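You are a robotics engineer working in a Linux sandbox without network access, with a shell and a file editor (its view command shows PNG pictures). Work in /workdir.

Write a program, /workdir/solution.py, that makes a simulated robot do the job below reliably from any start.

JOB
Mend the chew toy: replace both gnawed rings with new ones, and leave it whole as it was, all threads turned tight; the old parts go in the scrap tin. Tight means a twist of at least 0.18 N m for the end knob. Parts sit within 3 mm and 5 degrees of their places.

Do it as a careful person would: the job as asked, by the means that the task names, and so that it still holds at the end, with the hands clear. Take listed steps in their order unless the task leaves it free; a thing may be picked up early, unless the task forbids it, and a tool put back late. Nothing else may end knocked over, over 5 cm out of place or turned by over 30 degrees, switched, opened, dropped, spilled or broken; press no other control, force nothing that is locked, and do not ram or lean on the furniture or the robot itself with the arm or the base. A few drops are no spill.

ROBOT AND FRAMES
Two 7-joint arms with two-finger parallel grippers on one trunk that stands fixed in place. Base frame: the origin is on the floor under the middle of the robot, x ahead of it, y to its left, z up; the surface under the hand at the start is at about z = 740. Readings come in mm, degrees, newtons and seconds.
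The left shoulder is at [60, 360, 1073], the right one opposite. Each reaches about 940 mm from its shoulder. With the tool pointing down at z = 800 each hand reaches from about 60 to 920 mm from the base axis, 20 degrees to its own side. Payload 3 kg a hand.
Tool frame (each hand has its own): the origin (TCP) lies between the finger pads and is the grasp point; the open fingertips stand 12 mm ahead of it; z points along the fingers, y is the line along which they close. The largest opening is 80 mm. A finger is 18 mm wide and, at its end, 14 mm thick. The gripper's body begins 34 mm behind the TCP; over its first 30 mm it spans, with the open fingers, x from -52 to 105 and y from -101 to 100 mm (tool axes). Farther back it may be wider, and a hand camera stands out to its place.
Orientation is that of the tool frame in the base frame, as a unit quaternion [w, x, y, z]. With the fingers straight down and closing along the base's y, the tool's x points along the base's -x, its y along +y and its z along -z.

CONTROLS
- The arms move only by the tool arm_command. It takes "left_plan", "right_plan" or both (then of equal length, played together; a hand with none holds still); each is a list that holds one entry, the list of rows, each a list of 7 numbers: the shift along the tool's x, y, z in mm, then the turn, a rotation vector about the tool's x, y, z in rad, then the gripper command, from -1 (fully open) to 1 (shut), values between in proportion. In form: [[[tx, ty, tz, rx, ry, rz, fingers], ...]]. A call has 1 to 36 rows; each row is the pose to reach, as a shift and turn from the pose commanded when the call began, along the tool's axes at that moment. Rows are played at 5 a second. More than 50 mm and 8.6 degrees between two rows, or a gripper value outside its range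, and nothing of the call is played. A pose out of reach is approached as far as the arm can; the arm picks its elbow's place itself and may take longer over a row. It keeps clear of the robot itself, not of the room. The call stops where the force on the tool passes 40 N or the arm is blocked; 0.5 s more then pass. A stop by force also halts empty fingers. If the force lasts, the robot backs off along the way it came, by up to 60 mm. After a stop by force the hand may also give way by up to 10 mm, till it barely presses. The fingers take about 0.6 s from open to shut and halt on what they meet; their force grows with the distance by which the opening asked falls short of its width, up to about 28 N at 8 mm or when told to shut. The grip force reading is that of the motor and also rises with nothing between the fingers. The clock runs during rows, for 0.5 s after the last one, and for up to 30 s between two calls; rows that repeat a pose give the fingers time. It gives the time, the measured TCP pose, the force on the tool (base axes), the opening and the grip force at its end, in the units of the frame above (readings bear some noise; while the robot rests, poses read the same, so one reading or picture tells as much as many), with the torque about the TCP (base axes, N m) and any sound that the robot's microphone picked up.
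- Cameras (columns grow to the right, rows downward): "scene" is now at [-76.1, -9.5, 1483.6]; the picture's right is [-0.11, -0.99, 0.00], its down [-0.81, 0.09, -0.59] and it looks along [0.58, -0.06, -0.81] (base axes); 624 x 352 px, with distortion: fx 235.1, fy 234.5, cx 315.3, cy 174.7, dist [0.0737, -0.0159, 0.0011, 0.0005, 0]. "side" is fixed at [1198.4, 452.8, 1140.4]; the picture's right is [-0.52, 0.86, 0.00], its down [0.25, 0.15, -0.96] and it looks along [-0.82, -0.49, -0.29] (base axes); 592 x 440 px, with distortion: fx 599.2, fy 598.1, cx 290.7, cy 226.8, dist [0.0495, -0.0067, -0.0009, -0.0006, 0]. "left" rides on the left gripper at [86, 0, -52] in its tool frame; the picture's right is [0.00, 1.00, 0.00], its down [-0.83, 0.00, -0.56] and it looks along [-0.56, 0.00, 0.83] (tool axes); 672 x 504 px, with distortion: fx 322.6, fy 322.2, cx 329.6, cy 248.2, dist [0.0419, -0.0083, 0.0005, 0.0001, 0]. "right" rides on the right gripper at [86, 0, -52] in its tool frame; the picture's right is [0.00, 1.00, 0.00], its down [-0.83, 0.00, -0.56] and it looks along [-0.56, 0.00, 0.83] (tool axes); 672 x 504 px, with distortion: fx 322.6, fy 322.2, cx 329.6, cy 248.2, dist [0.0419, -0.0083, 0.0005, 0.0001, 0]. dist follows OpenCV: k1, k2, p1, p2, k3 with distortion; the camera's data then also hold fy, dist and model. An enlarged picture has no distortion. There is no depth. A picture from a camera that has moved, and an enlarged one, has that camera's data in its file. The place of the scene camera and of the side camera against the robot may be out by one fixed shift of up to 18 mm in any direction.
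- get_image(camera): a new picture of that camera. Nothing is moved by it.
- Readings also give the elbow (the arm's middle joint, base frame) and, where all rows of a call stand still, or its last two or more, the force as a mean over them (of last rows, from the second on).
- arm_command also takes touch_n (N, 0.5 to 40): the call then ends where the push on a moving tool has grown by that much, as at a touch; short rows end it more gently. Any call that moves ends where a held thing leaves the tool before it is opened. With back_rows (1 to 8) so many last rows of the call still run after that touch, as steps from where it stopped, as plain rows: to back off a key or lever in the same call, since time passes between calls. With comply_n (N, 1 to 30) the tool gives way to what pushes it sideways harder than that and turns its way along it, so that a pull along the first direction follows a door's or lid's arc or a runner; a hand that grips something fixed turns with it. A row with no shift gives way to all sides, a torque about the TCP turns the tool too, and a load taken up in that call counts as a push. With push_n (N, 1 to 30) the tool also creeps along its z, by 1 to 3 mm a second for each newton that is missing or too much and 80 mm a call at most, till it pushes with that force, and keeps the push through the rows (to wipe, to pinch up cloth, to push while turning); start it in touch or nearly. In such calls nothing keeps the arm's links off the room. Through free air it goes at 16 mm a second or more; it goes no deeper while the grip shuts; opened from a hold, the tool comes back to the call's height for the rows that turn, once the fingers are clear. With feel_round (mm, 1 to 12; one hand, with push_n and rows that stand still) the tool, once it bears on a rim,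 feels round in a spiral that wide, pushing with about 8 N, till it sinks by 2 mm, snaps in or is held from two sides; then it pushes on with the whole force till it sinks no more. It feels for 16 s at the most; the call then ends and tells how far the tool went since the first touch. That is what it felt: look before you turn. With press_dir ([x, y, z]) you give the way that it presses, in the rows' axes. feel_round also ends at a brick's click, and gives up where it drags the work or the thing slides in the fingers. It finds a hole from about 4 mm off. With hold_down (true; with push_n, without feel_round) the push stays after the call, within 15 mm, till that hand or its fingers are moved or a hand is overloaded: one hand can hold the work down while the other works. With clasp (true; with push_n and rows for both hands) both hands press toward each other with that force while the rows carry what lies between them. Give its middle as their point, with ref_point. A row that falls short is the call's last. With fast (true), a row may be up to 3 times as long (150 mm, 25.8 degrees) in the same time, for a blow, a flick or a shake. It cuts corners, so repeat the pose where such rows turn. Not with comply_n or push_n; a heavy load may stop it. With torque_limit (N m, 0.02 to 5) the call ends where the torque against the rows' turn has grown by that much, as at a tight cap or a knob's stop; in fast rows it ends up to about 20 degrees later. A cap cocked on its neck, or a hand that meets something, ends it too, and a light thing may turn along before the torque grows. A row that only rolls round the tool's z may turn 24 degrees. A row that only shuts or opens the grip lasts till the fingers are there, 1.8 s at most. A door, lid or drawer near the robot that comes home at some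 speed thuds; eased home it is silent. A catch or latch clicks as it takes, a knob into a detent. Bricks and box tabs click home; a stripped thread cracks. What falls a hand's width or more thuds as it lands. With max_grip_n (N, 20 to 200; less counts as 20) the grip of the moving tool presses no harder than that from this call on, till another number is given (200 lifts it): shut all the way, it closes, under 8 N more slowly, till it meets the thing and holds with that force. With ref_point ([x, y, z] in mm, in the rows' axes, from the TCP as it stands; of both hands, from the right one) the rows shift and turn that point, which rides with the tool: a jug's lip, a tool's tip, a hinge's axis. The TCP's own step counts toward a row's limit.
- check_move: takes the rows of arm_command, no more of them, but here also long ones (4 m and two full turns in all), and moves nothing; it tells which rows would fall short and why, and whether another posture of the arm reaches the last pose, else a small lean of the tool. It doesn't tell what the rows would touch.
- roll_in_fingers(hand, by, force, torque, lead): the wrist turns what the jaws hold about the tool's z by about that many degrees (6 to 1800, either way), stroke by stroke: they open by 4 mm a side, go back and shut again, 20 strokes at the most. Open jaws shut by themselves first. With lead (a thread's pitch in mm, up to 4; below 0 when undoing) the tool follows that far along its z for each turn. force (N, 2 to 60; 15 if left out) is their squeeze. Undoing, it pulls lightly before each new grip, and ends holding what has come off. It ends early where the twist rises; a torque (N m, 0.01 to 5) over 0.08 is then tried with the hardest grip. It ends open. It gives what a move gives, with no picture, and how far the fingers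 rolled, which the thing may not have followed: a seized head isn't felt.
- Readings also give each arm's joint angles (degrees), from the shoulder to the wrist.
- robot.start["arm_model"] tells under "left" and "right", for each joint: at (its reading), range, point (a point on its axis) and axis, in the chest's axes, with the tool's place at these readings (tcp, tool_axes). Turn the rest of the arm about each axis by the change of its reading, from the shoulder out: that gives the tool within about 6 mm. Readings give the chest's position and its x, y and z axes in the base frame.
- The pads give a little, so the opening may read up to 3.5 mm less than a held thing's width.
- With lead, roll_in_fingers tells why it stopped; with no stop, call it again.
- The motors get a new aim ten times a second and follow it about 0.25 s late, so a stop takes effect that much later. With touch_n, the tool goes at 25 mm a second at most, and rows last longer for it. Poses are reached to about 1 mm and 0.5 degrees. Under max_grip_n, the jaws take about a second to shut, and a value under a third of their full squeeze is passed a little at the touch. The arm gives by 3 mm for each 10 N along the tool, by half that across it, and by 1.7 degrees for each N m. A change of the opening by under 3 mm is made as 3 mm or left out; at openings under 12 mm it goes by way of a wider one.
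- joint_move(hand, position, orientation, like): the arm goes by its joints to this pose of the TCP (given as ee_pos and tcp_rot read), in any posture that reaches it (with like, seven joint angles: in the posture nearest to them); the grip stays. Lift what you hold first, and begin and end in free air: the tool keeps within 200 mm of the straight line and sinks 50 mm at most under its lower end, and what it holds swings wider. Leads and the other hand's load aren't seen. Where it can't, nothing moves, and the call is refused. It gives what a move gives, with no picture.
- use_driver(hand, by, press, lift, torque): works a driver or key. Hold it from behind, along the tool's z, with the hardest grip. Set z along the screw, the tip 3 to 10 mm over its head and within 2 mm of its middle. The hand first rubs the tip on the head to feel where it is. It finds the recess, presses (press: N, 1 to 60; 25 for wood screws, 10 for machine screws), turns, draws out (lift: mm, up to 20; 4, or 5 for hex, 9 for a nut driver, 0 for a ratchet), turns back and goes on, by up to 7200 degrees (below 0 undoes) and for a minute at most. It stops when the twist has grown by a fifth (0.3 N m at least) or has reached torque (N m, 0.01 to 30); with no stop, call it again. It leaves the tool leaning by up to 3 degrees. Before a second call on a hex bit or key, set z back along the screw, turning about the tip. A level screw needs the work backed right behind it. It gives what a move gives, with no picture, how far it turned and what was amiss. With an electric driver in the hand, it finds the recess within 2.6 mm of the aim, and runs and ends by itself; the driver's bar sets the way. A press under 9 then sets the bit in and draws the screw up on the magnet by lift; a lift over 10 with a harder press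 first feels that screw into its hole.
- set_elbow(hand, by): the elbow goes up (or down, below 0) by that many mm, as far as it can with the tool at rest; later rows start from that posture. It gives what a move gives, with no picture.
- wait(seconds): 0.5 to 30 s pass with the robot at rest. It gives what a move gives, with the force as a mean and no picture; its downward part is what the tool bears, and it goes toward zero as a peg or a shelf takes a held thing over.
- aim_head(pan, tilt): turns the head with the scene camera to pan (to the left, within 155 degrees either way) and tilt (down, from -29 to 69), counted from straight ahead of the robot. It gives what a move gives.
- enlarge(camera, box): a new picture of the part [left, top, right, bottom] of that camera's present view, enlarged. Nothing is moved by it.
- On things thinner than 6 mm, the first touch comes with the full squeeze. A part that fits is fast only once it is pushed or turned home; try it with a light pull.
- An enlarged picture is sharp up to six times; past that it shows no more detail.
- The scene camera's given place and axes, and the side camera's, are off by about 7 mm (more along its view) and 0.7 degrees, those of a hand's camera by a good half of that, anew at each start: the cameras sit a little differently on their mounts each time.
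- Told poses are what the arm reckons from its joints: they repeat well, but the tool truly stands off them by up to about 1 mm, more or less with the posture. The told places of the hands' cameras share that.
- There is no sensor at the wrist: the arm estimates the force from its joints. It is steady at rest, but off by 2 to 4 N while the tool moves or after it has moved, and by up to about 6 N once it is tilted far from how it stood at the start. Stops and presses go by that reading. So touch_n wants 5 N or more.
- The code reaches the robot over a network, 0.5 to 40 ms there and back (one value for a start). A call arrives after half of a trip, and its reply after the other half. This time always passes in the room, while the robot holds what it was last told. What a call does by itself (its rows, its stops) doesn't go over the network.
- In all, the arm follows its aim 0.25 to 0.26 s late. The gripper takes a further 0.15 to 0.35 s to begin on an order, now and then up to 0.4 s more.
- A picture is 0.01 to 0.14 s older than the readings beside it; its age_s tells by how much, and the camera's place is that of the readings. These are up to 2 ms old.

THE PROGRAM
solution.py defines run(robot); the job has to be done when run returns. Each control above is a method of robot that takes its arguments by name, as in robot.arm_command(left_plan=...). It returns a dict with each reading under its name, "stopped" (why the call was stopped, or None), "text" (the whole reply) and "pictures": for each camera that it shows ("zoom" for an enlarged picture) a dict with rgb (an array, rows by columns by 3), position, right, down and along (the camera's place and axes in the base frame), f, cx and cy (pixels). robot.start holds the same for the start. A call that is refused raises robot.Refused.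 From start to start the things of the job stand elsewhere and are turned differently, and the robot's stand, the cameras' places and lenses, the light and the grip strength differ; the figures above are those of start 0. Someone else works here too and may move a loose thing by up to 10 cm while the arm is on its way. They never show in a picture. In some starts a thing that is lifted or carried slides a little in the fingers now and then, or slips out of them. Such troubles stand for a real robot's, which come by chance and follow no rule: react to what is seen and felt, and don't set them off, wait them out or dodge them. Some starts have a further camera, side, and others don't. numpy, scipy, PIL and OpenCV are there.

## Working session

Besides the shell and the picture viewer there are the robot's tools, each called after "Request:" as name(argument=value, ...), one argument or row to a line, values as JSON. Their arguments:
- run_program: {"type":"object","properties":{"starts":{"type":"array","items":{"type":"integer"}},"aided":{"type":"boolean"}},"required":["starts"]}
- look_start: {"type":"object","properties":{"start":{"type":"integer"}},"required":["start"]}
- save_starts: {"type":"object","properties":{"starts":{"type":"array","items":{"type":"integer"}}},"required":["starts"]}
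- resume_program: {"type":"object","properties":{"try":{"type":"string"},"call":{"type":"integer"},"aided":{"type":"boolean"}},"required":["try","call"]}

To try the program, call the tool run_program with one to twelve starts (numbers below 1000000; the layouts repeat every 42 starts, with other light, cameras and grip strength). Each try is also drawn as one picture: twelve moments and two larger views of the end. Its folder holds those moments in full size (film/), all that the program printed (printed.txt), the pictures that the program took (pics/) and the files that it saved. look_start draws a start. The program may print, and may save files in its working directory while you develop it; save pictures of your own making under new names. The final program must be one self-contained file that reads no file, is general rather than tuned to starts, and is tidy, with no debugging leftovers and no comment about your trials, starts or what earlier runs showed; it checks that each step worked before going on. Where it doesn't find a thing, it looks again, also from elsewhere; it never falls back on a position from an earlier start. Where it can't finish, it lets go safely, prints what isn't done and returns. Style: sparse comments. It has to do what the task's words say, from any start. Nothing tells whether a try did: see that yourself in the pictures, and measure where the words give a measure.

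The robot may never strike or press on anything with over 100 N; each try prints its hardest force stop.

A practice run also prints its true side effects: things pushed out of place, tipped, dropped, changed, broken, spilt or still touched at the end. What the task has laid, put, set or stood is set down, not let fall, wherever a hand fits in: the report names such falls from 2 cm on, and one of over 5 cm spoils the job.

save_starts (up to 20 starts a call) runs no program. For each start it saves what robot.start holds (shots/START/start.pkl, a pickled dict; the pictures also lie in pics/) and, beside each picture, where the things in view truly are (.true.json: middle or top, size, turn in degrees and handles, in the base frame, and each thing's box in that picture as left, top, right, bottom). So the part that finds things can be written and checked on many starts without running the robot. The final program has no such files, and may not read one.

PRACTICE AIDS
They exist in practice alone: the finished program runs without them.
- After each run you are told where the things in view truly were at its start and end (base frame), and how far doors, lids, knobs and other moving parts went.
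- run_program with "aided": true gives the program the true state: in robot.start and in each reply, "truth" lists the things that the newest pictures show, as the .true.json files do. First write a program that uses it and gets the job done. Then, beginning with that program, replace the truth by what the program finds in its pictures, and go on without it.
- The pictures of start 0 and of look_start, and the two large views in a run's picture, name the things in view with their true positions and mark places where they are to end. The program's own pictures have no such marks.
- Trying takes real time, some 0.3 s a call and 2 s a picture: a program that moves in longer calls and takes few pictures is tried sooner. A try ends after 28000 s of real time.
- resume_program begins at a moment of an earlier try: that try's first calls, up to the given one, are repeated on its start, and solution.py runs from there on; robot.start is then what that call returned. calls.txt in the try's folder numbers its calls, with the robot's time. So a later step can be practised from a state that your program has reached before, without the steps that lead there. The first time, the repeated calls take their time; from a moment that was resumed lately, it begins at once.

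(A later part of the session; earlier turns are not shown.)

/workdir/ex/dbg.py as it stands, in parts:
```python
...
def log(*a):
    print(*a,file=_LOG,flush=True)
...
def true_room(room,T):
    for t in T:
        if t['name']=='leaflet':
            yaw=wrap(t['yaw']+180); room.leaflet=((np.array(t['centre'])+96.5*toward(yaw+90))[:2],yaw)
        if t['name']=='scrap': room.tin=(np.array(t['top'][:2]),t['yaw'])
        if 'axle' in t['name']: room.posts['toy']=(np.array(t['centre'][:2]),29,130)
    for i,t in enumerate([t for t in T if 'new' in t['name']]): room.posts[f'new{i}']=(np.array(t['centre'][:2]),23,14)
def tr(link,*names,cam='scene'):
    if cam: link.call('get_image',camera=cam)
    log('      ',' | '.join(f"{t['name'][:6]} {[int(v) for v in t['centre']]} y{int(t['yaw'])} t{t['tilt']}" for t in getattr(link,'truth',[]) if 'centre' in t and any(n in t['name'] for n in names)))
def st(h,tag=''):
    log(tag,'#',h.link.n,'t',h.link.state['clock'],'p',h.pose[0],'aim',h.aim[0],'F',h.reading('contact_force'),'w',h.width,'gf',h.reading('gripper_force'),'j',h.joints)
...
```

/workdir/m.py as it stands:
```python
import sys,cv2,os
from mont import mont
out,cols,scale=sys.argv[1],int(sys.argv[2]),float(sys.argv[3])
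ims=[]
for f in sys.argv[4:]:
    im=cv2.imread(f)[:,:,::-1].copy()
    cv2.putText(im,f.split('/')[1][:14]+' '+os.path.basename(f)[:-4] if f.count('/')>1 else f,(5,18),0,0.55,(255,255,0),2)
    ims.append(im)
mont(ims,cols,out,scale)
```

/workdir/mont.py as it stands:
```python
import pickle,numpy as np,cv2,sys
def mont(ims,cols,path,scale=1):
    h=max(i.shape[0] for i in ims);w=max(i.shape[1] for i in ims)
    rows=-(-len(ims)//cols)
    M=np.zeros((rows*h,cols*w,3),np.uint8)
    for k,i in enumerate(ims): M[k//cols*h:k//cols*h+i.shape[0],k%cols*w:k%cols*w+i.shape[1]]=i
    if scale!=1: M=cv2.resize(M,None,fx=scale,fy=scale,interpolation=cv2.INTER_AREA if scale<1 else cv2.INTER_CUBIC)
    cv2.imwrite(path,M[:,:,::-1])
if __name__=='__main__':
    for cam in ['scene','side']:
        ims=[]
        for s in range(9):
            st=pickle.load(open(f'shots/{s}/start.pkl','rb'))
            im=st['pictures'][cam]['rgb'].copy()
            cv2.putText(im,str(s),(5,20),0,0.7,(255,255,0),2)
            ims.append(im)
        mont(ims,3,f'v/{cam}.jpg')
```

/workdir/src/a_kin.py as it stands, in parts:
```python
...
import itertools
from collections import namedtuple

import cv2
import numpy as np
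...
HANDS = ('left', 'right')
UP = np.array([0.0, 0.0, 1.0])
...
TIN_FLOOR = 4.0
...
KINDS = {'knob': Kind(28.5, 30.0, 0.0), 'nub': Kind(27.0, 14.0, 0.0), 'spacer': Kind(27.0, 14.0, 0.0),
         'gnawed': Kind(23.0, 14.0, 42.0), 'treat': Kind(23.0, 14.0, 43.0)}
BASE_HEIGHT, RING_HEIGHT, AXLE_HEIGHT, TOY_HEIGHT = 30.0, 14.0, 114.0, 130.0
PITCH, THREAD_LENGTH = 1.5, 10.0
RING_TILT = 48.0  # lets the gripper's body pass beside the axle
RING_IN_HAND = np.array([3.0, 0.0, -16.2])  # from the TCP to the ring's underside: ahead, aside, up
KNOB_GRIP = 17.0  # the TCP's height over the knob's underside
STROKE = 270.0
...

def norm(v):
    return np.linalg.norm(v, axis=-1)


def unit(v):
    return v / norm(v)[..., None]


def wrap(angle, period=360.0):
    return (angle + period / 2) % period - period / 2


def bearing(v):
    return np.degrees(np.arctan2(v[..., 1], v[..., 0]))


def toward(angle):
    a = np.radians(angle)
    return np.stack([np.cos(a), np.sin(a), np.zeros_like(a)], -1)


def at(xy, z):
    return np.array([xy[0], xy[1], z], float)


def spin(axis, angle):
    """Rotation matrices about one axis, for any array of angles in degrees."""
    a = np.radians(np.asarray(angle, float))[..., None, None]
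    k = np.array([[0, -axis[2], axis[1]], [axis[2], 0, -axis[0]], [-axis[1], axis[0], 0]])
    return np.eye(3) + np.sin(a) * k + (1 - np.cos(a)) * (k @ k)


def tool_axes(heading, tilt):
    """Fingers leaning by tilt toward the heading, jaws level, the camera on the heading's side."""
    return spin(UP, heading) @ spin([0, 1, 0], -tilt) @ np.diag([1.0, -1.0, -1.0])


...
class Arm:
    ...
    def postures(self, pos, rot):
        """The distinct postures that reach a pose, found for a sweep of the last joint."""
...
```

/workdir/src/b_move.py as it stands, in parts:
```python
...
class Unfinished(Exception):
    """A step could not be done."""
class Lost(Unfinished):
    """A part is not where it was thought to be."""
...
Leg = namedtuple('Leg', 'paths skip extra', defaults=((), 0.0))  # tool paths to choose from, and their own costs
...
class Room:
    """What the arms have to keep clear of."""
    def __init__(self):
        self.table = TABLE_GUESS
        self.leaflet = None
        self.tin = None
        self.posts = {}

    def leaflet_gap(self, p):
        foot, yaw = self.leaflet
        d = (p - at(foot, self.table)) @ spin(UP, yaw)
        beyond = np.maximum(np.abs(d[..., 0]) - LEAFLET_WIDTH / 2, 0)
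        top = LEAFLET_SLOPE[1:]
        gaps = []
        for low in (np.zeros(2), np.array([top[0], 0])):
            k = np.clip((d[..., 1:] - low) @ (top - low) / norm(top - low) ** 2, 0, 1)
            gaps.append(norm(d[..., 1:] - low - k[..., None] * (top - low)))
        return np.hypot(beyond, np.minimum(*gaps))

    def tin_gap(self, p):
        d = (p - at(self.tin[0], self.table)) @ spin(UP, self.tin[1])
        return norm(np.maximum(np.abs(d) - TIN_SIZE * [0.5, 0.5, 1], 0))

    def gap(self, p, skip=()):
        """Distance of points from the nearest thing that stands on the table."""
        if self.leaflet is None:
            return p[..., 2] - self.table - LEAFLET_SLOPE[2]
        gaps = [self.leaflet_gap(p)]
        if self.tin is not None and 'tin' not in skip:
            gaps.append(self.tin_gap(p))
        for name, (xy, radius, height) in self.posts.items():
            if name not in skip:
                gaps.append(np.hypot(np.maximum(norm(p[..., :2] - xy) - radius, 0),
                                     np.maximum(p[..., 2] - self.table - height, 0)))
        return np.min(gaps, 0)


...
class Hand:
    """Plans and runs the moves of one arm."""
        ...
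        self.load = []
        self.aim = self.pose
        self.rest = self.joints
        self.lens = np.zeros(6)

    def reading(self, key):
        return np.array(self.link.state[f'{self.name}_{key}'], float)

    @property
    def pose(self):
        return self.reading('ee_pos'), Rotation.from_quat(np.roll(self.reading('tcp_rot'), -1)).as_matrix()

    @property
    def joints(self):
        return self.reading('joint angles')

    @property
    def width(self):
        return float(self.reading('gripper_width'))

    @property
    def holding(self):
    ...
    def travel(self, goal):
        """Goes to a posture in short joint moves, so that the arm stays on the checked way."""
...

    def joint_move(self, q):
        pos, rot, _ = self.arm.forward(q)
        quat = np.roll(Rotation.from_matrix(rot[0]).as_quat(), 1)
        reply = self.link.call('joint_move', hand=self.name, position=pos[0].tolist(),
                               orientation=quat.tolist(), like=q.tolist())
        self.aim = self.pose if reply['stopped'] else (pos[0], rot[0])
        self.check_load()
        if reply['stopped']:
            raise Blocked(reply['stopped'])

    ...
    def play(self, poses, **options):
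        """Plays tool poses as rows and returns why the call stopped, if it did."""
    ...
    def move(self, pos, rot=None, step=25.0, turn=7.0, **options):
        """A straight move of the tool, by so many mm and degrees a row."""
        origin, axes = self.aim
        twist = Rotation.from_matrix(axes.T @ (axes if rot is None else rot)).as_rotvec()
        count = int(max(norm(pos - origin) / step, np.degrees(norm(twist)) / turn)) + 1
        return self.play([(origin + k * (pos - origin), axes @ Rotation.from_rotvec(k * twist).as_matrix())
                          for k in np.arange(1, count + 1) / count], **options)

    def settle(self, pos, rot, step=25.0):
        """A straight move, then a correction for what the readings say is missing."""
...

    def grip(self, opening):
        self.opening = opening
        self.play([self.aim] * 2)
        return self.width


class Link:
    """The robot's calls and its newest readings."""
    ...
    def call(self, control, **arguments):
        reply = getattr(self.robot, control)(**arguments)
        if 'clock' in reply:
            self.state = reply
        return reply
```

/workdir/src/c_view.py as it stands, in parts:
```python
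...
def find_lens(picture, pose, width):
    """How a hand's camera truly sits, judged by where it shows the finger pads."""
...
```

```bash
cd /workdir && cat > src/f_job.py <<'E'


# ---------------------------------------------------------------- the job

def ring_pose(xy, z, heading, tilt=RING_TILT):
    """The tool pose that puts a held ring's underside at a place."""
    turn = spin(UP, heading) @ spin([0, 1, 0], RING_TILT - tilt)
    return at(xy, z) - turn @ RING_IN_HAND, tool_axes(heading, tilt)


class Job:
    def __init__(self, robot):
        self.link, self.room = Link(robot), Room()
        self.hands = [Hand(self.link, self.room, name) for name in HANDS]
        self.hands[0].other, self.hands[1].other = self.hands[::-1]
        self.eyes = Eyes(self.link, self.room, self.hands)
        self.stack = ['nub 1', 'gnawed 1', 'spacer', 'gnawed 2', 'nub 2']
        self.tin_ends = [-1, 1]

    @property
    def toy(self):
        return self.room.posts['toy'][0]

    def level(self, rings):
        return self.room.table + BASE_HEIGHT + rings * RING_HEIGHT

    # ------------------------------------------------------------ legs of a journey

    def table_leg(self, name, spots=None, extra=0.0):
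        """Ways down to a part on the table, or to spots where it might be put."""
        spots = [self.room.posts[name][0]] if spots is None else spots
        headings, table = np.arange(0, 360, 10 if len(spots) == 1 else 30), self.room.table
        if name == 'knob':
            paths = [[(at(xy, table + KNOB_GRIP + rise), tool_axes(heading, 0)) for rise in (50, 0)]
                     for xy in spots for heading in headings]
        else:
            paths = [[ring_pose(xy, table + rise, heading) for rise in (45, 0)] for xy in spots for heading in headings]
        return Leg(paths, (name, 'table'), np.repeat(np.broadcast_to(extra, len(spots)), len(headings)))

    def parking_leg(self, name):
        return self.table_leg(name, *self.room.parking(name))

    def axle_leg(self, rings):
        high = self.room.table + AXLE_HEIGHT + 12
        return Leg([[ring_pose(self.toy - 55 * toward(heading)[:2], high, heading), ring_pose(self.toy, high, heading),
                     ring_pose(self.toy, self.level(rings), heading)] for heading in range(0, 360, 10)], ('toy',))

    def tin_leg(self):
        """Along the tin's length the fingers fit inside it; across, they let go from a little higher."""
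        (middle, yaw), floor = self.room.tin, self.room.table + TIN_FLOOR
        paths, extra = [], []
        for end, heading in itertools.product(self.tin_ends, np.arange(0, 360, 15)):
            xy = middle + 29 * end * toward(yaw + 90)[:2]
            across = abs(wrap(heading - 90, 180)) > 30
            paths.append([ring_pose(xy, floor + rise, yaw + heading, 36) for rise in (60, 6 + 11 * across)])
            extra.append(15.0 * across)
        return Leg(paths, ('tin', 'table'), np.array(extra))

    def screw_leg(self, way):
        low = self.level(5) + KNOB_GRIP
        return Leg([[(at(self.toy, low + 45), tool_axes(heading, 0))]
                    + [(at(self.toy, low), tool_axes(heading + way * turn, 0)) for turn in np.linspace(0, STROKE, 7)]
                    for heading in range(0, 360, 12)], ('toy',))

    def choose(self, *legs):
        """The hand for which these legs are easiest, with the other one sent out of its way."""
        costs = []
        for hand in self.hands:
            cost = 3.0 * hand.resting
            for leg in legs:
                plan = hand.plan(leg, hand.other.rest) if np.isfinite(cost) else None
                cost += plan.cost if plan else np.inf
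            costs.append(cost)
        if np.isinf(costs).all():
            return None
        hand = self.hands[np.argmin(costs)]
        hand.other.retire()
        return hand

    def approach(self, hand, make_leg, look):
        """Goes to the start of a leg and looks; gives the path, shifted to where the thing is seen."""
        for _ in range(4):
            plan = hand.plan(make_leg())
            if plan is None:
                raise Lost('it is out of reach')
            hand.travel(plan.postures[0])
            shift = look()
            if norm(shift) < 12:
                return [(pos + at(shift, 0), rot) for pos, rot in plan.path]
        raise Lost('it does not stay put')

    # ------------------------------------------------------------ taking and putting

    def close_on(self, hand, name):
        kind = kind_of(name)
        width = hand.grip(kind.squeeze)
        if not hand.holding or abs(width - 2 * kind.radius) > 4:
            hand.grip(2 * kind.radius + 18)
            hand.rise(45)
            raise Lost(f'the fingers missed the {name}')
        hand.load = [((0, 0, 3), kind.radius)]

    def take_from_table(self, hand, name):
        hand.opening = 2 * kind_of(name).radius + 18
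        above, down = self.approach(hand, lambda: self.table_leg(name), lambda: self.eyes.spot(hand, name))
        hand.move(*above)
        if hand.settle(*down, step=12):
            hand.rise(45)
            raise Lost(f'the fingers met something over the {name}')
        self.close_on(hand, name)
        del self.room.posts[name]
        hand.move(*above, step=12)

    def put_down(self, hand, name, leg, slack):
        plan = hand.plan(leg)
        if plan is None:
            raise Unfinished(f'no place within reach for the {name}')
        hand.travel(plan.postures[0])
        above, down = plan.path
        hand.move(down[0] + 9 * UP, down[1], step=14)
        hand.move(down[0] + 0.7 * UP, down[1], step=4)
        hand.release(slack)
        hand.move(*above, step=15)
        return plan

    def park(self, hand, name):
        pos, rot = self.put_down(hand, name, self.parking_leg(name), 14).path[1]
        self.room.place(name, pos[:2] + (name != 'knob') * RING_IN_HAND[0] * unit(rot[:2, 0]))

    def scrap(self, hand, name):
        leg = self.tin_leg()
        plan = self.put_down(hand, name, leg, 8)
        self.tin_ends.pop(plan.index * len(self.tin_ends) // len(leg.paths))
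        self.eyes.check_tin(hand)

    def take_from_axle(self, hand, name):
        hand.opening = 2 * kind_of(name).radius + 18
        aside, above, down = self.approach(hand, lambda: self.axle_leg(len(self.stack) - 1),
                                           lambda: self.eyes.spot_axle(hand, self.stack))
        hand.move(*above)
        if hand.settle(*down, step=12):
            hand.move(*above)
            raise Lost(f'the fingers met something over the {name}')
        self.close_on(hand, name)
        self.stack.pop()
        hand.move(hand.aim[0] + above[0] - down[0], step=6)
        hand.move(*aside, step=15)
        self.eyes.spot_axle(hand, self.stack)

    def thread(self, hand, name):
        """Slides the held ring down the axle."""
        aside, above, down = self.approach(hand, lambda: self.axle_leg(len(self.stack)),
                                           lambda: self.eyes.spot_axle(hand, self.stack))
        off = self.eyes.held_ring(hand, name)
        hand.settle(above[0] - off, above[1], step=15)
        self.eyes.held_ring(hand, name)
        stopped = hand.move(hand.aim[0] + down[0] - above[0] + UP, step=5, touch_n=9)
        if stopped:
            raise Unfinished(f'the {name} does not go down the axle')
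        hand.release(14)
        self.stack.append(name)
        hand.move(*above, step=15)
        hand.move(*aside)
        self.eyes.spot_axle(hand, self.stack)

    def bring(self, name, goal):
        """Takes a ring from where it is and puts it in the tin, on the axle or on the table."""
        on_axle = name in self.stack
        source = self.axle_leg(len(self.stack) - 1) if on_axle else self.table_leg(name)
        leg, put = {'tin': (self.tin_leg, self.scrap), 'table': (lambda: self.parking_leg(name), self.park),
                    'axle': (lambda: self.axle_leg(len(self.stack)), self.thread)}[goal]
        hand = self.choose(source, leg())
        if hand is None:
            raise Unfinished(f'the {name} is out of reach')
        (self.take_from_axle if on_axle else self.take_from_table)(hand, name)
        put(hand, name)

    # ------------------------------------------------------------ the knob

    def stroke(self, hand, angle, push, **options):
        """Turns the held knob while pressing the toy down, so that the table holds its base."""
        bend = hand.press(push)
        hand.twist(np.sign(angle) * 4, PITCH)
        stopped = hand.twist(angle - np.sign(angle) * 4, PITCH, **options)
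        hand.move(hand.aim[0] - bend, step=5)
        return stopped

    def unscrew(self):
        hand = self.choose(self.screw_leg(1), self.parking_leg('knob'))
        hand.opening = 76
        path = self.approach(hand, lambda: self.screw_leg(1), lambda: self.eyes.spot_knob(hand))
        pos, rot = path[1]
        hand.move(*path[0])
        for count in range(1, 16):
            risen = min((count - 1) * PITCH * STROKE / 360, THREAD_LENGTH)
            hand.settle(pos + risen * UP, rot, step=12)
            self.eyes.spot_knob(hand)
            self.close_on(hand, 'knob')
            self.stroke(hand, STROKE, 18)
            if risen > 5.5:
                hand.move(hand.aim[0] + 6 * UP, step=3)
                if self.eyes.knob_is_free(hand):
                    break
                hand.move(hand.aim[0] - 6 * UP, step=3)
            hand.release(14)
            hand.twist(-STROKE)
        else:
            raise Unfinished('the knob does not come off')
        hand.rise(36)
        self.room.place('toy', self.toy, AXLE_HEIGHT)
        self.park(hand, 'knob')

    def screw_on(self):
        hand = self.choose(self.table_leg('knob'), self.screw_leg(-1))
        self.take_from_table(hand, 'knob')
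        path = self.approach(hand, lambda: self.screw_leg(-1), lambda: self.eyes.spot_axle(hand, self.stack))
        pos, rot = path[1]
        hand.settle(pos + 22 * UP, rot)
        self.eyes.spot_knob(hand)
        hand.move(hand.aim[0] - 12 * UP, step=3)
        for count in range(1, 13):
            stopped = self.stroke(hand, -STROKE, 18)
            hand.release(14)
            hand.twist(STROKE)
            hand.settle(pos + max(THREAD_LENGTH - count * PITCH * STROKE / 360, 0) * UP, rot)
            self.eyes.spot_knob(hand)
            self.close_on(hand, 'knob')

    def steps(self):
        yield 'find the parts', self.eyes.survey
        yield 'unscrew the end knob', self.unscrew
        for name, goal in (('nub 2', 'table'), ('gnawed 2', 'tin'), ('spacer', 'table'), ('gnawed 1', 'tin'),
                           ('treat 1', 'axle'), ('spacer', 'axle'), ('treat 2', 'axle'), ('nub 2', 'axle')):
            yield f'move ring "{name}" to the {goal}', partial(self.bring, name, goal)
        yield 'screw the end knob on', self.screw_on
E
python3 - <<'E'
s=open('/workdir/src/a_kin.py').read()
s=s.replace("from collections import namedtuple\n","from collections import namedtuple\nfrom functools import partial\n")
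s=s.replace('''def norm(v):''','''def kind_of(name):
    return KINDS[name.split()[0]]


def norm(v):''')
open('/workdir/src/a_kin.py','w').write(s)
s=open('/workdir/src/b_move.py').read()
s=s.replace('''        self.posts = {}

''','''        self.posts = {}
        self.bare = np.zeros((0, 2))

    def place(self, name, xy, height=None):
        kind = kind_of('knob' if name == 'toy' else name)
        self.posts[name] = np.array(xy[:2], float), kind.radius, height or kind.height

    def parking(self, name):
        """Some free spots on the bare table, and how awkward each is."""
        spots = np.column_stack([self.bare, np.full(len(self.bare), self.table)])
        gap = self.gap(spots, (name,))
        cost = (norm(self.bare - self.posts['toy'][0]) / 60 + 8 * np.clip(1 - gap / 85, 0, None)
                + 8 * np.clip(1 - self.leaflet_gap(spots) / 130, 0, None) + np.where(gap < 45, np.inf, 0))
        chosen, costs = [], []
        while len(chosen) < 7 and np.isfinite(cost).any():
            chosen.append(self.bare[cost.argmin()])
            costs.append(cost.min())
            cost[norm(self.bare - chosen[-1]) < 60] = np.inf
        return chosen, costs

''')
s=s.replace('''    @property
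    def holding(self):''','''    @property
    def resting(self):
        return np.abs(self.joints - self.rest).max() < 8

    @property
    def holding(self):''')
s=s.replace('''    def joint_move(self, q):''','''    def retire(self):
        if not self.resting:
            self.travel(self.rest)

    def joint_move(self, q):''')
s=s.replace('''    def grip(self, opening):
        self.opening = opening
        self.play([self.aim] * 2)
        return self.width
''','''    def rise(self, height):
        self.move(self.aim[0] + height * UP, step=12)

    def twist(self, angle, pitch=0.0, turn=22.0, **options):
        """Turns the upright tool about its own axis, anticlockwise from above, following a thread."""
        pos, rot = self.aim
        count = int(abs(angle) / turn) + 1
        return self.play([(pos + pitch * a / 360 * UP, rot @ spin(UP, -a))
                          for a in angle * np.arange(1, count + 1) / count], **options)

    def press(self, force):
        """Bears down on the spot with about that force; gives how far the aim was shifted for it."""
        origin, spot, idle = self.aim[0], self.pose[0], self.reading('contact_force')[2]
        for _ in range(7):
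            missing = force - abs(self.reading('contact_force')[2] - idle)
            drift = (spot - self.pose[0])[:2]
            if missing < 2.5 and norm(drift) < 0.6:
                break
            self.move(self.aim[0] + at(drift, -np.clip(0.35 * missing, 0, 4)))
        return self.aim[0] - origin

    def grip(self, opening):
        self.opening = opening
        self.play([self.aim] * 2)
        return self.width

    def release(self, slack):
        self.load = []
        self.grip(self.width + slack)
''')
open('/workdir/src/b_move.py','w').write(s)
E
cat > ex/aided.py <<'E'
import json
LOOKS=[]
def snap(link,hand,label,**more):
    r=link.call('get_image',camera=hand.name)
    p,R=hand.pose
    LOOKS.append(dict(n=link.n,label=label,hand=hand.name,pos=p.tolist(),rot=R.tolist(),width=hand.width,lens=hand.lens.tolist(),load=bool(hand.load),
        truth=[{k:t[k] for k in ('name','centre','yaw','tilt') if k in t} for t in r.get('truth',[]) if 'centre' in t],**more))
    json.dump(LOOKS,open('looks.json','w'))
    return r
class Eyes:
    def __init__(s,link,room,hands): s.link,s.room,s.hands=link,room,hands
    def survey(s):
        for h,sg in zip(s.hands,(1,-1)):
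            h.lens=find_lens(s.link.robot.start['pictures'][h.name],h.pose,h.width)[0] if h.name in s.link.robot.start['pictures'] else h.lens
        for h,sg in zip(s.hands,(1,-1)):
            h.rest=h.plan(Leg([[(np.array([380,sg*450,1150.]),tool_axes(180,0))]])).postures[0]
        h=s.hands[0]; h.other.retire(); T=list(s.link.robot.start['truth'])
        for p,hd,tilt in (((600,200,1130),-90,68),((500,120,1130),-70,42),((760,160,1110),-70,42)):
            plan=h.plan(Leg([[(np.array(p,float),tool_axes(hd,tilt))]])); h.travel(plan.postures[0]); T+=snap(s.link,h,'survey')['truth']
        h.grip(14); snap(s.link,h,'fingers'); h.grip(80)
        seen={}
        for t in T: seen[t['name'],tuple(np.round(np.array(t.get('centre',t.get('top')))/20))]=t
        true_room(s.room,list(seen.values()))
        for i in (0,1): s.room.posts[f'treat {i+1}']=s.room.posts.pop(f'new{i}')
        foot,yaw=s.room.leaflet
        s.room.bare=np.array([foot+u*toward(yaw)[:2]+v*toward(yaw+90)[:2] for u in range(-180,260,10) for v in range(40,280,10)])
    def truth(s,hand,label,key,near,**more):
        T=[t for t in snap(s.link,hand,label,**more)['truth'] if key in t['name'] and 'centre' in t]
        if not T or min(norm(np.array(t['centre'][:2])-near) for t in T)>110:
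            T+=[t for t in s.link.call('get_image',camera='scene')['truth'] if key in t['name'] and 'centre' in t]
        if key=='nub': T=[t for t in T if t['centre'][2]<760]
        return min(T,key=lambda t:norm(np.array(t['centre'][:2])-near))
    def spot(s,hand,name):
        old=s.room.posts[name][0]
        t=s.truth(hand,'spot',name.split()[0],old,name=name); s.room.place(name,t['centre']); log('spot',s.link.n,name,old,t['centre'],t['tilt'])
        return s.room.posts[name][0]-old
    def spot_axle(s,hand,stack):
        old,_,hh=s.room.posts['toy']
        t=s.truth(hand,'axle','axle',old,stack=list(stack)); s.room.place('toy',t['centre'],hh); log('axle',s.link.n,t['centre'],t['yaw']); tr(s.link,'ring','knob',cam=None)
        return s.room.posts['toy'][0]-old
    def spot_knob(s,hand):
        old,_,hh=s.room.posts['toy']
        t=s.truth(hand,'knob','axle',old); s.room.place('toy',t['centre'],hh); st(hand,'knob'); tr(s.link,'axle','knob',cam=None)
        return s.room.posts['toy'][0]-old
    def knob_is_free(s,hand):
        t=s.truth(hand,'free','axle',hand.pose[0][:2]); tr(s.link,'axle','knob',cam=None)
        return t['centre'][2]<799.5
    def held_ring(s,hand,name):
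        p,R=hand.pose
        T=[t for t in snap(s.link,hand,'held',name=name)['truth'] if 'ring' in t['name'] and 'centre' in t]
        t=min(T,key=lambda t:norm(t['centre']-p))
        off=t['centre']-7*UP-(p+spin(UP,bearing(R[:,0]))@RING_IN_HAND); log('held',name,off,t['tilt'])
        return off
    def check_tin(s,hand): snap(s.link,hand,'tin'); tr(s.link,'gnawed','tin',cam=None)
def run(robot):
    job=Job(robot)
    for what,step in job.steps():
        log('==',what,getattr(job.link,'n',0),job.link.state['clock']); step()
E
cat src/*.py ex/dbg.py ex/aided.py > solution.py; python3 -c "import ast;ast.parse(open('solution.py').read())"
```

```text
(no output)
```

Request:
run_program(
  starts=[0],
  aided=true,
)

```text
start 0: the program crashed; ended at 0 s after 0 calls; force stops 0; side effects: none; picture: runs/017_start0/film.png
truly, at the start (base frame, mm): chew toy axle middle [664.0, 107.0, 797.0], turned -165.0 degrees; nub ring middle [664.0, 107.0, 777.0], turned -165.0 degrees; new treat ring middle [554.0, -93.0, 747.0], turned -56.0 degrees; spacer ring middle [664.0, 107.0, 805.0], turned -165.0 degrees; new treat ring middle [761.0, 0.0, 747.0], turned -151.0 degrees; nub ring middle [664.0, 107.0, 833.0], turned -165.0 degrees; end knob middle [664.0, 107.0, 855.0], turned -165.0 degrees; gnawed ring middle [664.0, 107.0, 791.0], turned -165.0 degrees; gnawed ring middle [664.0, 107.0, 819.0], turned -165.0 degrees; scrap top [374.0, 48.0, 744.0], turned 177.0 degrees; leaflet middle [524.0, -276.0, 873.0], turned -178.0 degrees; folded teal t-shirt middle [879.0, -362.0, 771.0], turned -1.0 degrees; folded teal t-shirt middle [876.0, -364.0, 750.0], turned -4.0 degrees; scrap tin middle [374.0, 48.0, 751.0], turned 177.0 degrees
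truly, at the end (base frame, mm): chew toy axle middle [664.0, 107.0, 797.0], turned -165.0 degrees; nub ring middle [664.0, 107.0, 777.0], turned -165.0 degrees; new treat ring middle [554.0, -93.0, 747.0], turned -56.0 degrees; spacer ring middle [664.0, 107.0, 805.0], turned -165.0 degrees; new treat ring middle [761.0, 0.0, 747.0], turned -151.0 degrees; nub ring middle [664.0, 107.0, 833.0], turned -165.0 degrees; end knob middle [664.0, 107.0, 855.0], turned -165.0 degrees; gnawed ring middle [664.0, 107.0, 791.0], turned -165.0 degrees; gnawed ring middle [664.0, 107.0, 819.0], turned -165.0 degrees; scrap top [374.0, 48.0, 744.0], turned 177.0 degrees; leaflet middle [524.0, -276.0, 873.0], turned -178.0 degrees; folded teal t-shirt middle [879.0, -362.0, 771.0], turned -1.0 degrees; folded teal t-shirt middle [876.0, -364.0, 750.0], turned -4.0 degrees; scrap tin middle [374.0, 48.0, 751.0], turned 177.0 degrees
Traceback (most recent call last):
  File "solution.py", line 912, in run
    log('==',what,getattr(job.link,'n',0),job.link.state['clock']); step()
                                                                    ~~~~^^
  File "solution.py", line 871, in survey
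    h=s.hands[0]; h.other.retire(); T=list(s.link.robot.start['truth'])
                  ~~~~~~~~~~~~~~^^
  File "solution.py", line 416, in retire
    self.travel(self.rest)
    ~~~~~~~~~~~^^^^^^^^^^^
  File "solution.py", line 405, in travel
    for via in self.route(goal):
               ~~~~~~~~~~^^^^^^
  File "solution.py", line 399, in route
    raise Unfinished(f'no clear way for the {self.name} arm')
<run_path>.Unfinished: no clear way for the right arm
```

```bash
cd /workdir && sed -i 's/            return p\[..., 2\] - self.table - LEAFLET_SLOPE\[2\]/            return np.maximum(p[..., 2] - self.table - LEAFLET_SLOPE[2], 200 - p[..., 0])/' src/b_move.py && cat > mk.sh <<'E'
#!/bin/bash
cd /workdir; cat src/*.py "$@" > solution.py; python3 -c "import ast;ast.parse(open('solution.py').read())"
E
chmod +x mk.sh; ./mk.sh ex/dbg.py ex/aided.py
```

```text
(no output)
```

Request:
run_program(
  starts=[0],
  aided=true,
)

```text
start 0: the program crashed; ended at 305 s after 243 calls; force stops 0; side effects: none; picture: runs/018_start0/film.png
truly, at the start (base frame, mm): chew toy axle middle [664.0, 107.0, 797.0], turned -165.0 degrees; nub ring middle [664.0, 107.0, 777.0], turned -165.0 degrees; new treat ring middle [554.0, -93.0, 747.0], turned -56.0 degrees; spacer ring middle [664.0, 107.0, 805.0], turned -165.0 degrees; new treat ring middle [761.0, 0.0, 747.0], turned -151.0 degrees; nub ring middle [664.0, 107.0, 833.0], turned -165.0 degrees; end knob middle [664.0, 107.0, 855.0], turned -165.0 degrees; gnawed ring middle [664.0, 107.0, 791.0], turned -165.0 degrees; gnawed ring middle [664.0, 107.0, 819.0], turned -165.0 degrees; scrap top [374.0, 48.0, 744.0], turned 177.0 degrees; leaflet middle [524.0, -276.0, 873.0], turned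 -178.0 degrees; folded teal t-shirt middle [879.0, -362.0, 771.0], turned -1.0 degrees; folded teal t-shirt middle [876.0, -364.0, 750.0], turned -4.0 degrees; scrap tin middle [374.0, 48.0, 751.0], turned 177.0 degrees
truly, at the end (base frame, mm): chew toy axle middle [665.0, 108.0, 797.0], turned -146.0 degrees; nub ring middle [665.0, 108.0, 777.0], turned -146.0 degrees; new treat ring middle [665.0, 108.0, 791.0], turned -36.0 degrees; spacer ring middle [495.0, -20.0, 747.0], turned -136.0 degrees; new treat ring middle [761.0, 0.0, 747.0], turned -151.0 degrees; nub ring middle [666.0, -44.0, 747.0], turned 24.0 degrees; end knob middle [585.0, 25.0, 755.0], turned 87.0 degrees; gnawed ring middle [376.0, 77.0, 751.0], turned -120.0 degrees; gnawed ring middle [373.0, 19.0, 751.0], turned -124.0 degrees; scrap top [374.0, 48.0, 744.0], turned 177.0 degrees; scrap tin middle [374.0, 48.0, 751.0], turned 177.0 degrees; leaflet middle [524.0, -276.0, 873.0], turned -178.0 degrees
Traceback (most recent call last):
  File "solution.py", line 912, in run
    log('==',what,getattr(job.link,'n',0),job.link.state['clock']); step()
                                                                    ~~~~^^
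  File "solution.py", line 755, in bring
    (self.take_from_axle if on_axle else self.take_from_table)(hand, name)
    ~~~~~~~~~~~~~~~~~~~~~~~~~~~~~~~~~~~~~~~~~~~~~~~~~~~~~~~~~~^^^^^^^^^^^^
  File "solution.py", line 690, in take_from_table
    self.close_on(hand, name)
    ~~~~~~~~~~~~~^^^^^^^^^^^^
  File "solution.py", line 680, in close_on
    raise Lost(f'the fingers missed the {name}')
<run_path>.Lost: the fingers missed the spacer
```

```bash
cd /workdir && cut -c1-250 runs/018*/log.txt | grep -v "^       nub r\|^       spacer"
```

```text
== find the parts 0 0.0
== unscrew the end knob 12 13.9
knob # 18 t 25.9 p [664.2 107.  901.8] aim [664. 107. 902.] F [ 0.  -0.4  3.5] w 80.0 gf 0.0 j [  -8.7   35.5   35.7  101.7  -25.5   51.3 -153.8]
       chew t [664, 107, 797] y-165 t0 | end kn [664, 107, 855] y-165 t0
knob # 23 t 30.0 p [663.7 107.3 856.7] aim [663.7 107.2 857.2] F [-1.  -0.1  3.1] w 76.0 gf 0.0 j [  -7.1   39.7   33.3  101.9  -28.4   47.2 -152.1]
       chew t [664, 107, 797] y-165 t0 | end kn [664, 107, 855] y-165 t0
knob # 34 t 44.2 p [663.9 106.9 858.5] aim [664.  107.  858.1] F [-0.9 -2.3  3. ] w 70.8 gf 0.0 j [  -6.5   39.2   32.6  102.1  -27.8   46.8 -152.3]
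       chew t [664, 106, 797] y-164 t0 | end kn [664, 106, 856] y106 t0
knob # 47 t 60.2 p [663.9 106.8 858.8] aim [664.2 106.8 859. ] F [-1.1 -1.2  2.4] w 70.8 gf 0.1 j [  -4.8   38.5   30.7  102.2  -26.    46.5 -153.2]
       chew t [664, 107, 797] y-163 t0 | end kn [664, 107, 857] y16 t0
knob # 62 t 77.7 p [664.4 107.2 859.8] aim [664.1 106.9 860.3] F [-1.3 -0.9  2.8] w 70.8 gf 0.1 j [  -4.    38.1   29.7  102.3  -25.3   46.2 -153.7]
       chew t [664, 107, 797] y-162 t0 | end kn [664, 106, 859] y-74 t0
knob # 77 t 95.0 p [664.2 106.1 861.8] aim [663.7 106.4 861.9] F [ 0.2 -0.5  1.6] w 70.8 gf 0.0 j [  -3.2   37.6   29.   102.2  -24.4   46.4 -154.4]
       chew t [664, 107, 797] y-161 t0 | end kn [664, 107, 860] y-165 t0
knob # 88 t 109.1 p [663.9 107.  862.8] aim [664.  107.  862.6] F [ 1.2 -1.3  2.5] w 70.8 gf 0.0 j [  -1.9   36.9   27.2  102.6  -22.4   45.7 -155.4]
       chew t [665, 106, 797] y-160 t0 | end kn [665, 106, 861] y106 t0
       chew t [665, 107, 801] y-158 t0 | end kn [665, 107, 867] y15 t0
knob # 104 t 127.3 p [663.9 106.4 864.4] aim [663.6 106.4 864.2] F [-0.9 -1.2  2.6] w 70.8 gf 0.0 j [  -2.    36.8   27.4  102.5  -22.3   45.9 -155.4]
       chew t [664, 107, 797] y-158 t0 | end kn [664, 107, 862] y15 t0
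       chew t [663, 107, 801] y-158 t0 | end kn [663, 107, 868] y-75 t0
knob # 122 t 147.1 p [664.  107.4 865.5] aim [663.8 106.9 865.6] F [-3.5 -2.3  2.6] w 70.8 gf 0.1 j [   0.3   36.    24.8  102.6  -20.4   45.7 -156.6]
       chew t [664, 106, 797] y-158 t0 | end kn [664, 106, 864] y-75 t0
       chew t [663, 107, 802] y-153 t0 | end kn [664, 107, 870] y-165 t0
knob # 137 t 164.3 p [664.2 107.4 866. ] aim [663.9 106.6 866.2] F [ 0.5 -1.1  2.4] w 70.8 gf 0.0 j [   0.8   36.    24.3  102.3  -19.7   46.2 -157.2]
       chew t [663, 107, 797] y-153 t0 | end kn [663, 107, 865] y-165 t0
       chew t [665, 108, 797] y-146 t0 | end kn [664, 108, 871] y105 t0
== move ring "nub 2" to the table 153 183.2
axle 156 [665.0, 108.0, 797.0] -146.0
axle 162 [665.0, 108.0, 797.0] -146.0
== move ring "gnawed 2" to the tin 170 208.0
axle 172 [665.0, 108.0, 797.0] -146.0
axle 178 [665.0, 108.0, 797.0] -146.0
       gnawed [665, 108, 791] y-146 t0 | gnawed [373, 19, 751] y-124 t0 | scrap  [374, 48, 751] y177 t0
== move ring "spacer" to the table 184 226.2
axle 186 [665.0, 108.0, 797.0] -146.0
axle 192 [665.0, 108.0, 797.0] -146.0
== move ring "gnawed 1" to the tin 197 246.0
axle 199 [665.0, 108.0, 797.0] -146.0
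axle 207 [665.0, 108.0, 797.0] -146.0
       gnawed [376, 77, 751] y-120 t0 | gnawed [373, 19, 751] y-124 t0 | scrap  [374, 48, 751] y177 t0
== move ring "treat 1" to the axle 214 268.4
spot 217 treat 1 [554. -93.] [554.0, -93.0, 747.0] 0
axle 225 [665.0, 108.0, 797.0] -146.0
held treat 1 [-0.9 -0.5 -0.5] 0
held treat 1 [-1.4  0.1 -0.4] 0
axle 235 [665.0, 108.0, 797.0] -146.0
== move ring "spacer" to the axle 235 292.7
spot 238 spacer [495.1 -20.4] [495.0, -20.0, 747.0] 0
```

```bash
cd /workdir && tail -8 runs/018*/calls.txt; ls runs/018*/pics | grep png | tr '\n' ' '; ls runs/018*/film; python3 m.py v/a.jpg 3 0.8 runs/018*/pics/{00,01}*_left.png
```

```text
236 296.0 s joint_move
237 297.7 s joint_move
238 297.7 s get_image
239 298.9 s arm_command
240 300.2 s arm_command
241 302.0 s arm_command
242 303.4 s arm_command
243 304.7 s arm_command
000_left.png 000_right.png 000_scene.png 000_side.png 006_left.png 008_left.png 011_left.png 013_left.png 022_left.png 028_left.png 041_left.png 057_left.png 075_left.png 093_left.png 106_left.png 117_left.png 125_left.png 137_left.png 145_left.png 156_left.png 162_left.png 172_left.png 184_left.png 190_left.png 202_left.png 208_left.png 215_left.png 217_left.png 224_left.png 232_left.png 240_left.png 248_left.png 251_left.png 260_left.png 261_left.png 265_left.png 271_left.png 274_left.png 00_0s.png
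01_18s.png
02_40s.png
03_58s.png
04_75s.png
05_98s.png
06_117s.png
07_149s.png
08_176s.png
09_211s.png
10_263s.png
11_305s.png
```

View /workdir/v/a.jpg

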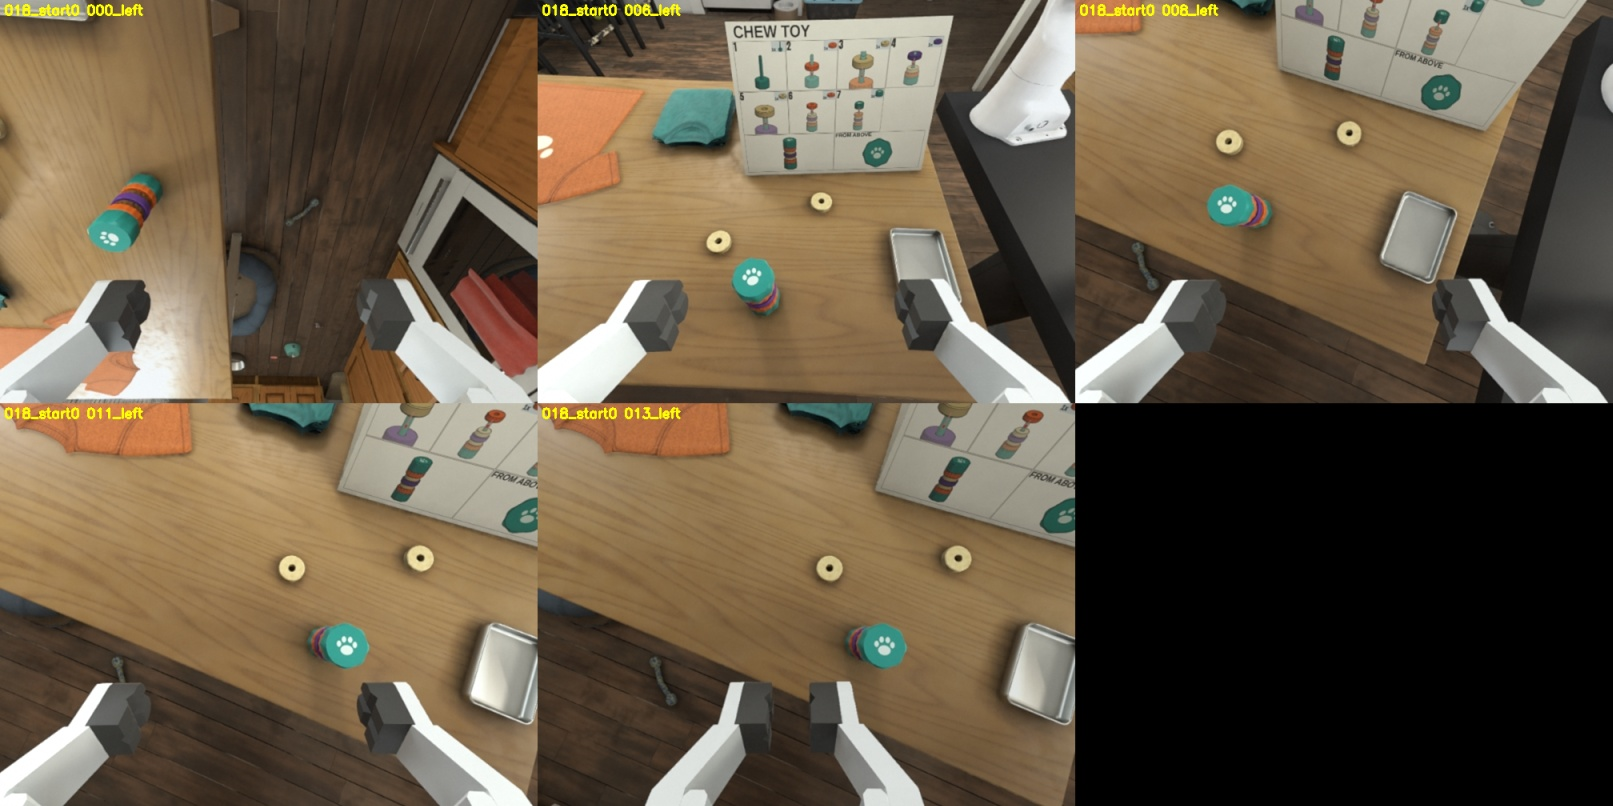

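```bash
cd /workdir && cat > ex/peek.py <<'E'
def run(robot):
    print([l for l in robot.start['text'].split('\n') if not l.startswith(('right','chest'))])
    r=robot.wait(seconds=1); print(r['left_gripper_width'],r['left_gripper_force'])
E
cp ex/peek.py solution.py
```

```text
(no output)
```

Request:
resume_program(
  try="018_start0",
  call=241,
  aided=true,
)

```text
start 0: the program ran to its end; ended at 304 s after 1 calls; force stops 0; side effects: ct mid is still touched; picture: runs/019_start0/film.png
truly, at the start (base frame, mm): chew toy axle middle [664.0, 107.0, 797.0], turned -165.0 degrees; nub ring middle [664.0, 107.0, 777.0], turned -165.0 degrees; new treat ring middle [554.0, -93.0, 747.0], turned -56.0 degrees; spacer ring middle [664.0, 107.0, 805.0], turned -165.0 degrees; new treat ring middle [761.0, 0.0, 747.0], turned -151.0 degrees; nub ring middle [664.0, 107.0, 833.0], turned -165.0 degrees; end knob middle [664.0, 107.0, 855.0], turned -165.0 degrees; gnawed ring middle [664.0, 107.0, 791.0], turned -165.0 degrees; gnawed ring middle [664.0, 107.0, 819.0], turned -165.0 degrees; scrap top [374.0, 48.0, 744.0], turned 177.0 degrees; leaflet middle [524.0, -276.0, 873.0], turned -178.0 degrees; folded teal t-shirt middle [879.0, -362.0, 771.0], turned -1.0 degrees; folded teal t-shirt middle [876.0, -364.0, 750.0], turned -4.0 degrees; scrap tin middle [374.0, 48.0, 751.0], turned 177.0 degrees
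truly, at the end (base frame, mm): chew toy axle middle [665.0, 108.0, 797.0], turned -146.0 degrees; nub ring middle [665.0, 108.0, 777.0], turned -146.0 degrees; new treat ring middle [665.0, 108.0, 791.0], turned -36.0 degrees; spacer ring middle [495.0, -20.0, 747.0], turned -136.0 degrees; new treat ring middle [761.0, 0.0, 747.0], turned -151.0 degrees; nub ring middle [666.0, -44.0, 747.0], turned 24.0 degrees; end knob middle [585.0, 25.0, 755.0], turned 87.0 degrees; gnawed ring middle [376.0, 77.0, 751.0], turned -120.0 degrees; gnawed ring middle [373.0, 19.0, 751.0], turned -124.0 degrees; scrap top [374.0, 48.0, 744.0], turned 177.0 degrees; scrap tin middle [374.0, 48.0, 751.0], turned 177.0 degrees; leaflet middle [524.0, -276.0, 873.0], turned -178.0 degrees
['clock: 302.0', 'left_ee_pos: [495.7, -22.9, 756.3]', 'left_tcp_rot: [-0.311, 0.587, 0.701, 0.26]', 'left_contact_force: [0.3, -2.5, -0.9]', 'left_mean force: [0.22, -2.47, -0.81]', 'left_ft_torque: [-0.18, 0.31, -0.07]', 'left_gripper_width: 49.0', 'left_gripper_force: 26.9', 'left_joint angles: [43.5, 58.8, 7.6, 76.0, -28.1, 90.5, -18.3]', 'left_elbow: [278.9, 137.0, 1166.8]', "left joints allow a turn about the tool's z of: [200.0, -180.0]", 'head pan, tilt: [-6.2, 54.1]']
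49.0 27.0
```

```bash
cd /workdir && P=runs/018_start0/pics; python3 m.py v/a.jpg 4 0.62 $P/{022,028,106,145,162,184,190,202,208,215,217,224,232,240,248,251}_left.png;  python3 m.py v/b.jpg 3 0.8 $P/{260,261,265,271,274}_left.png
```

```text
(no output)
```

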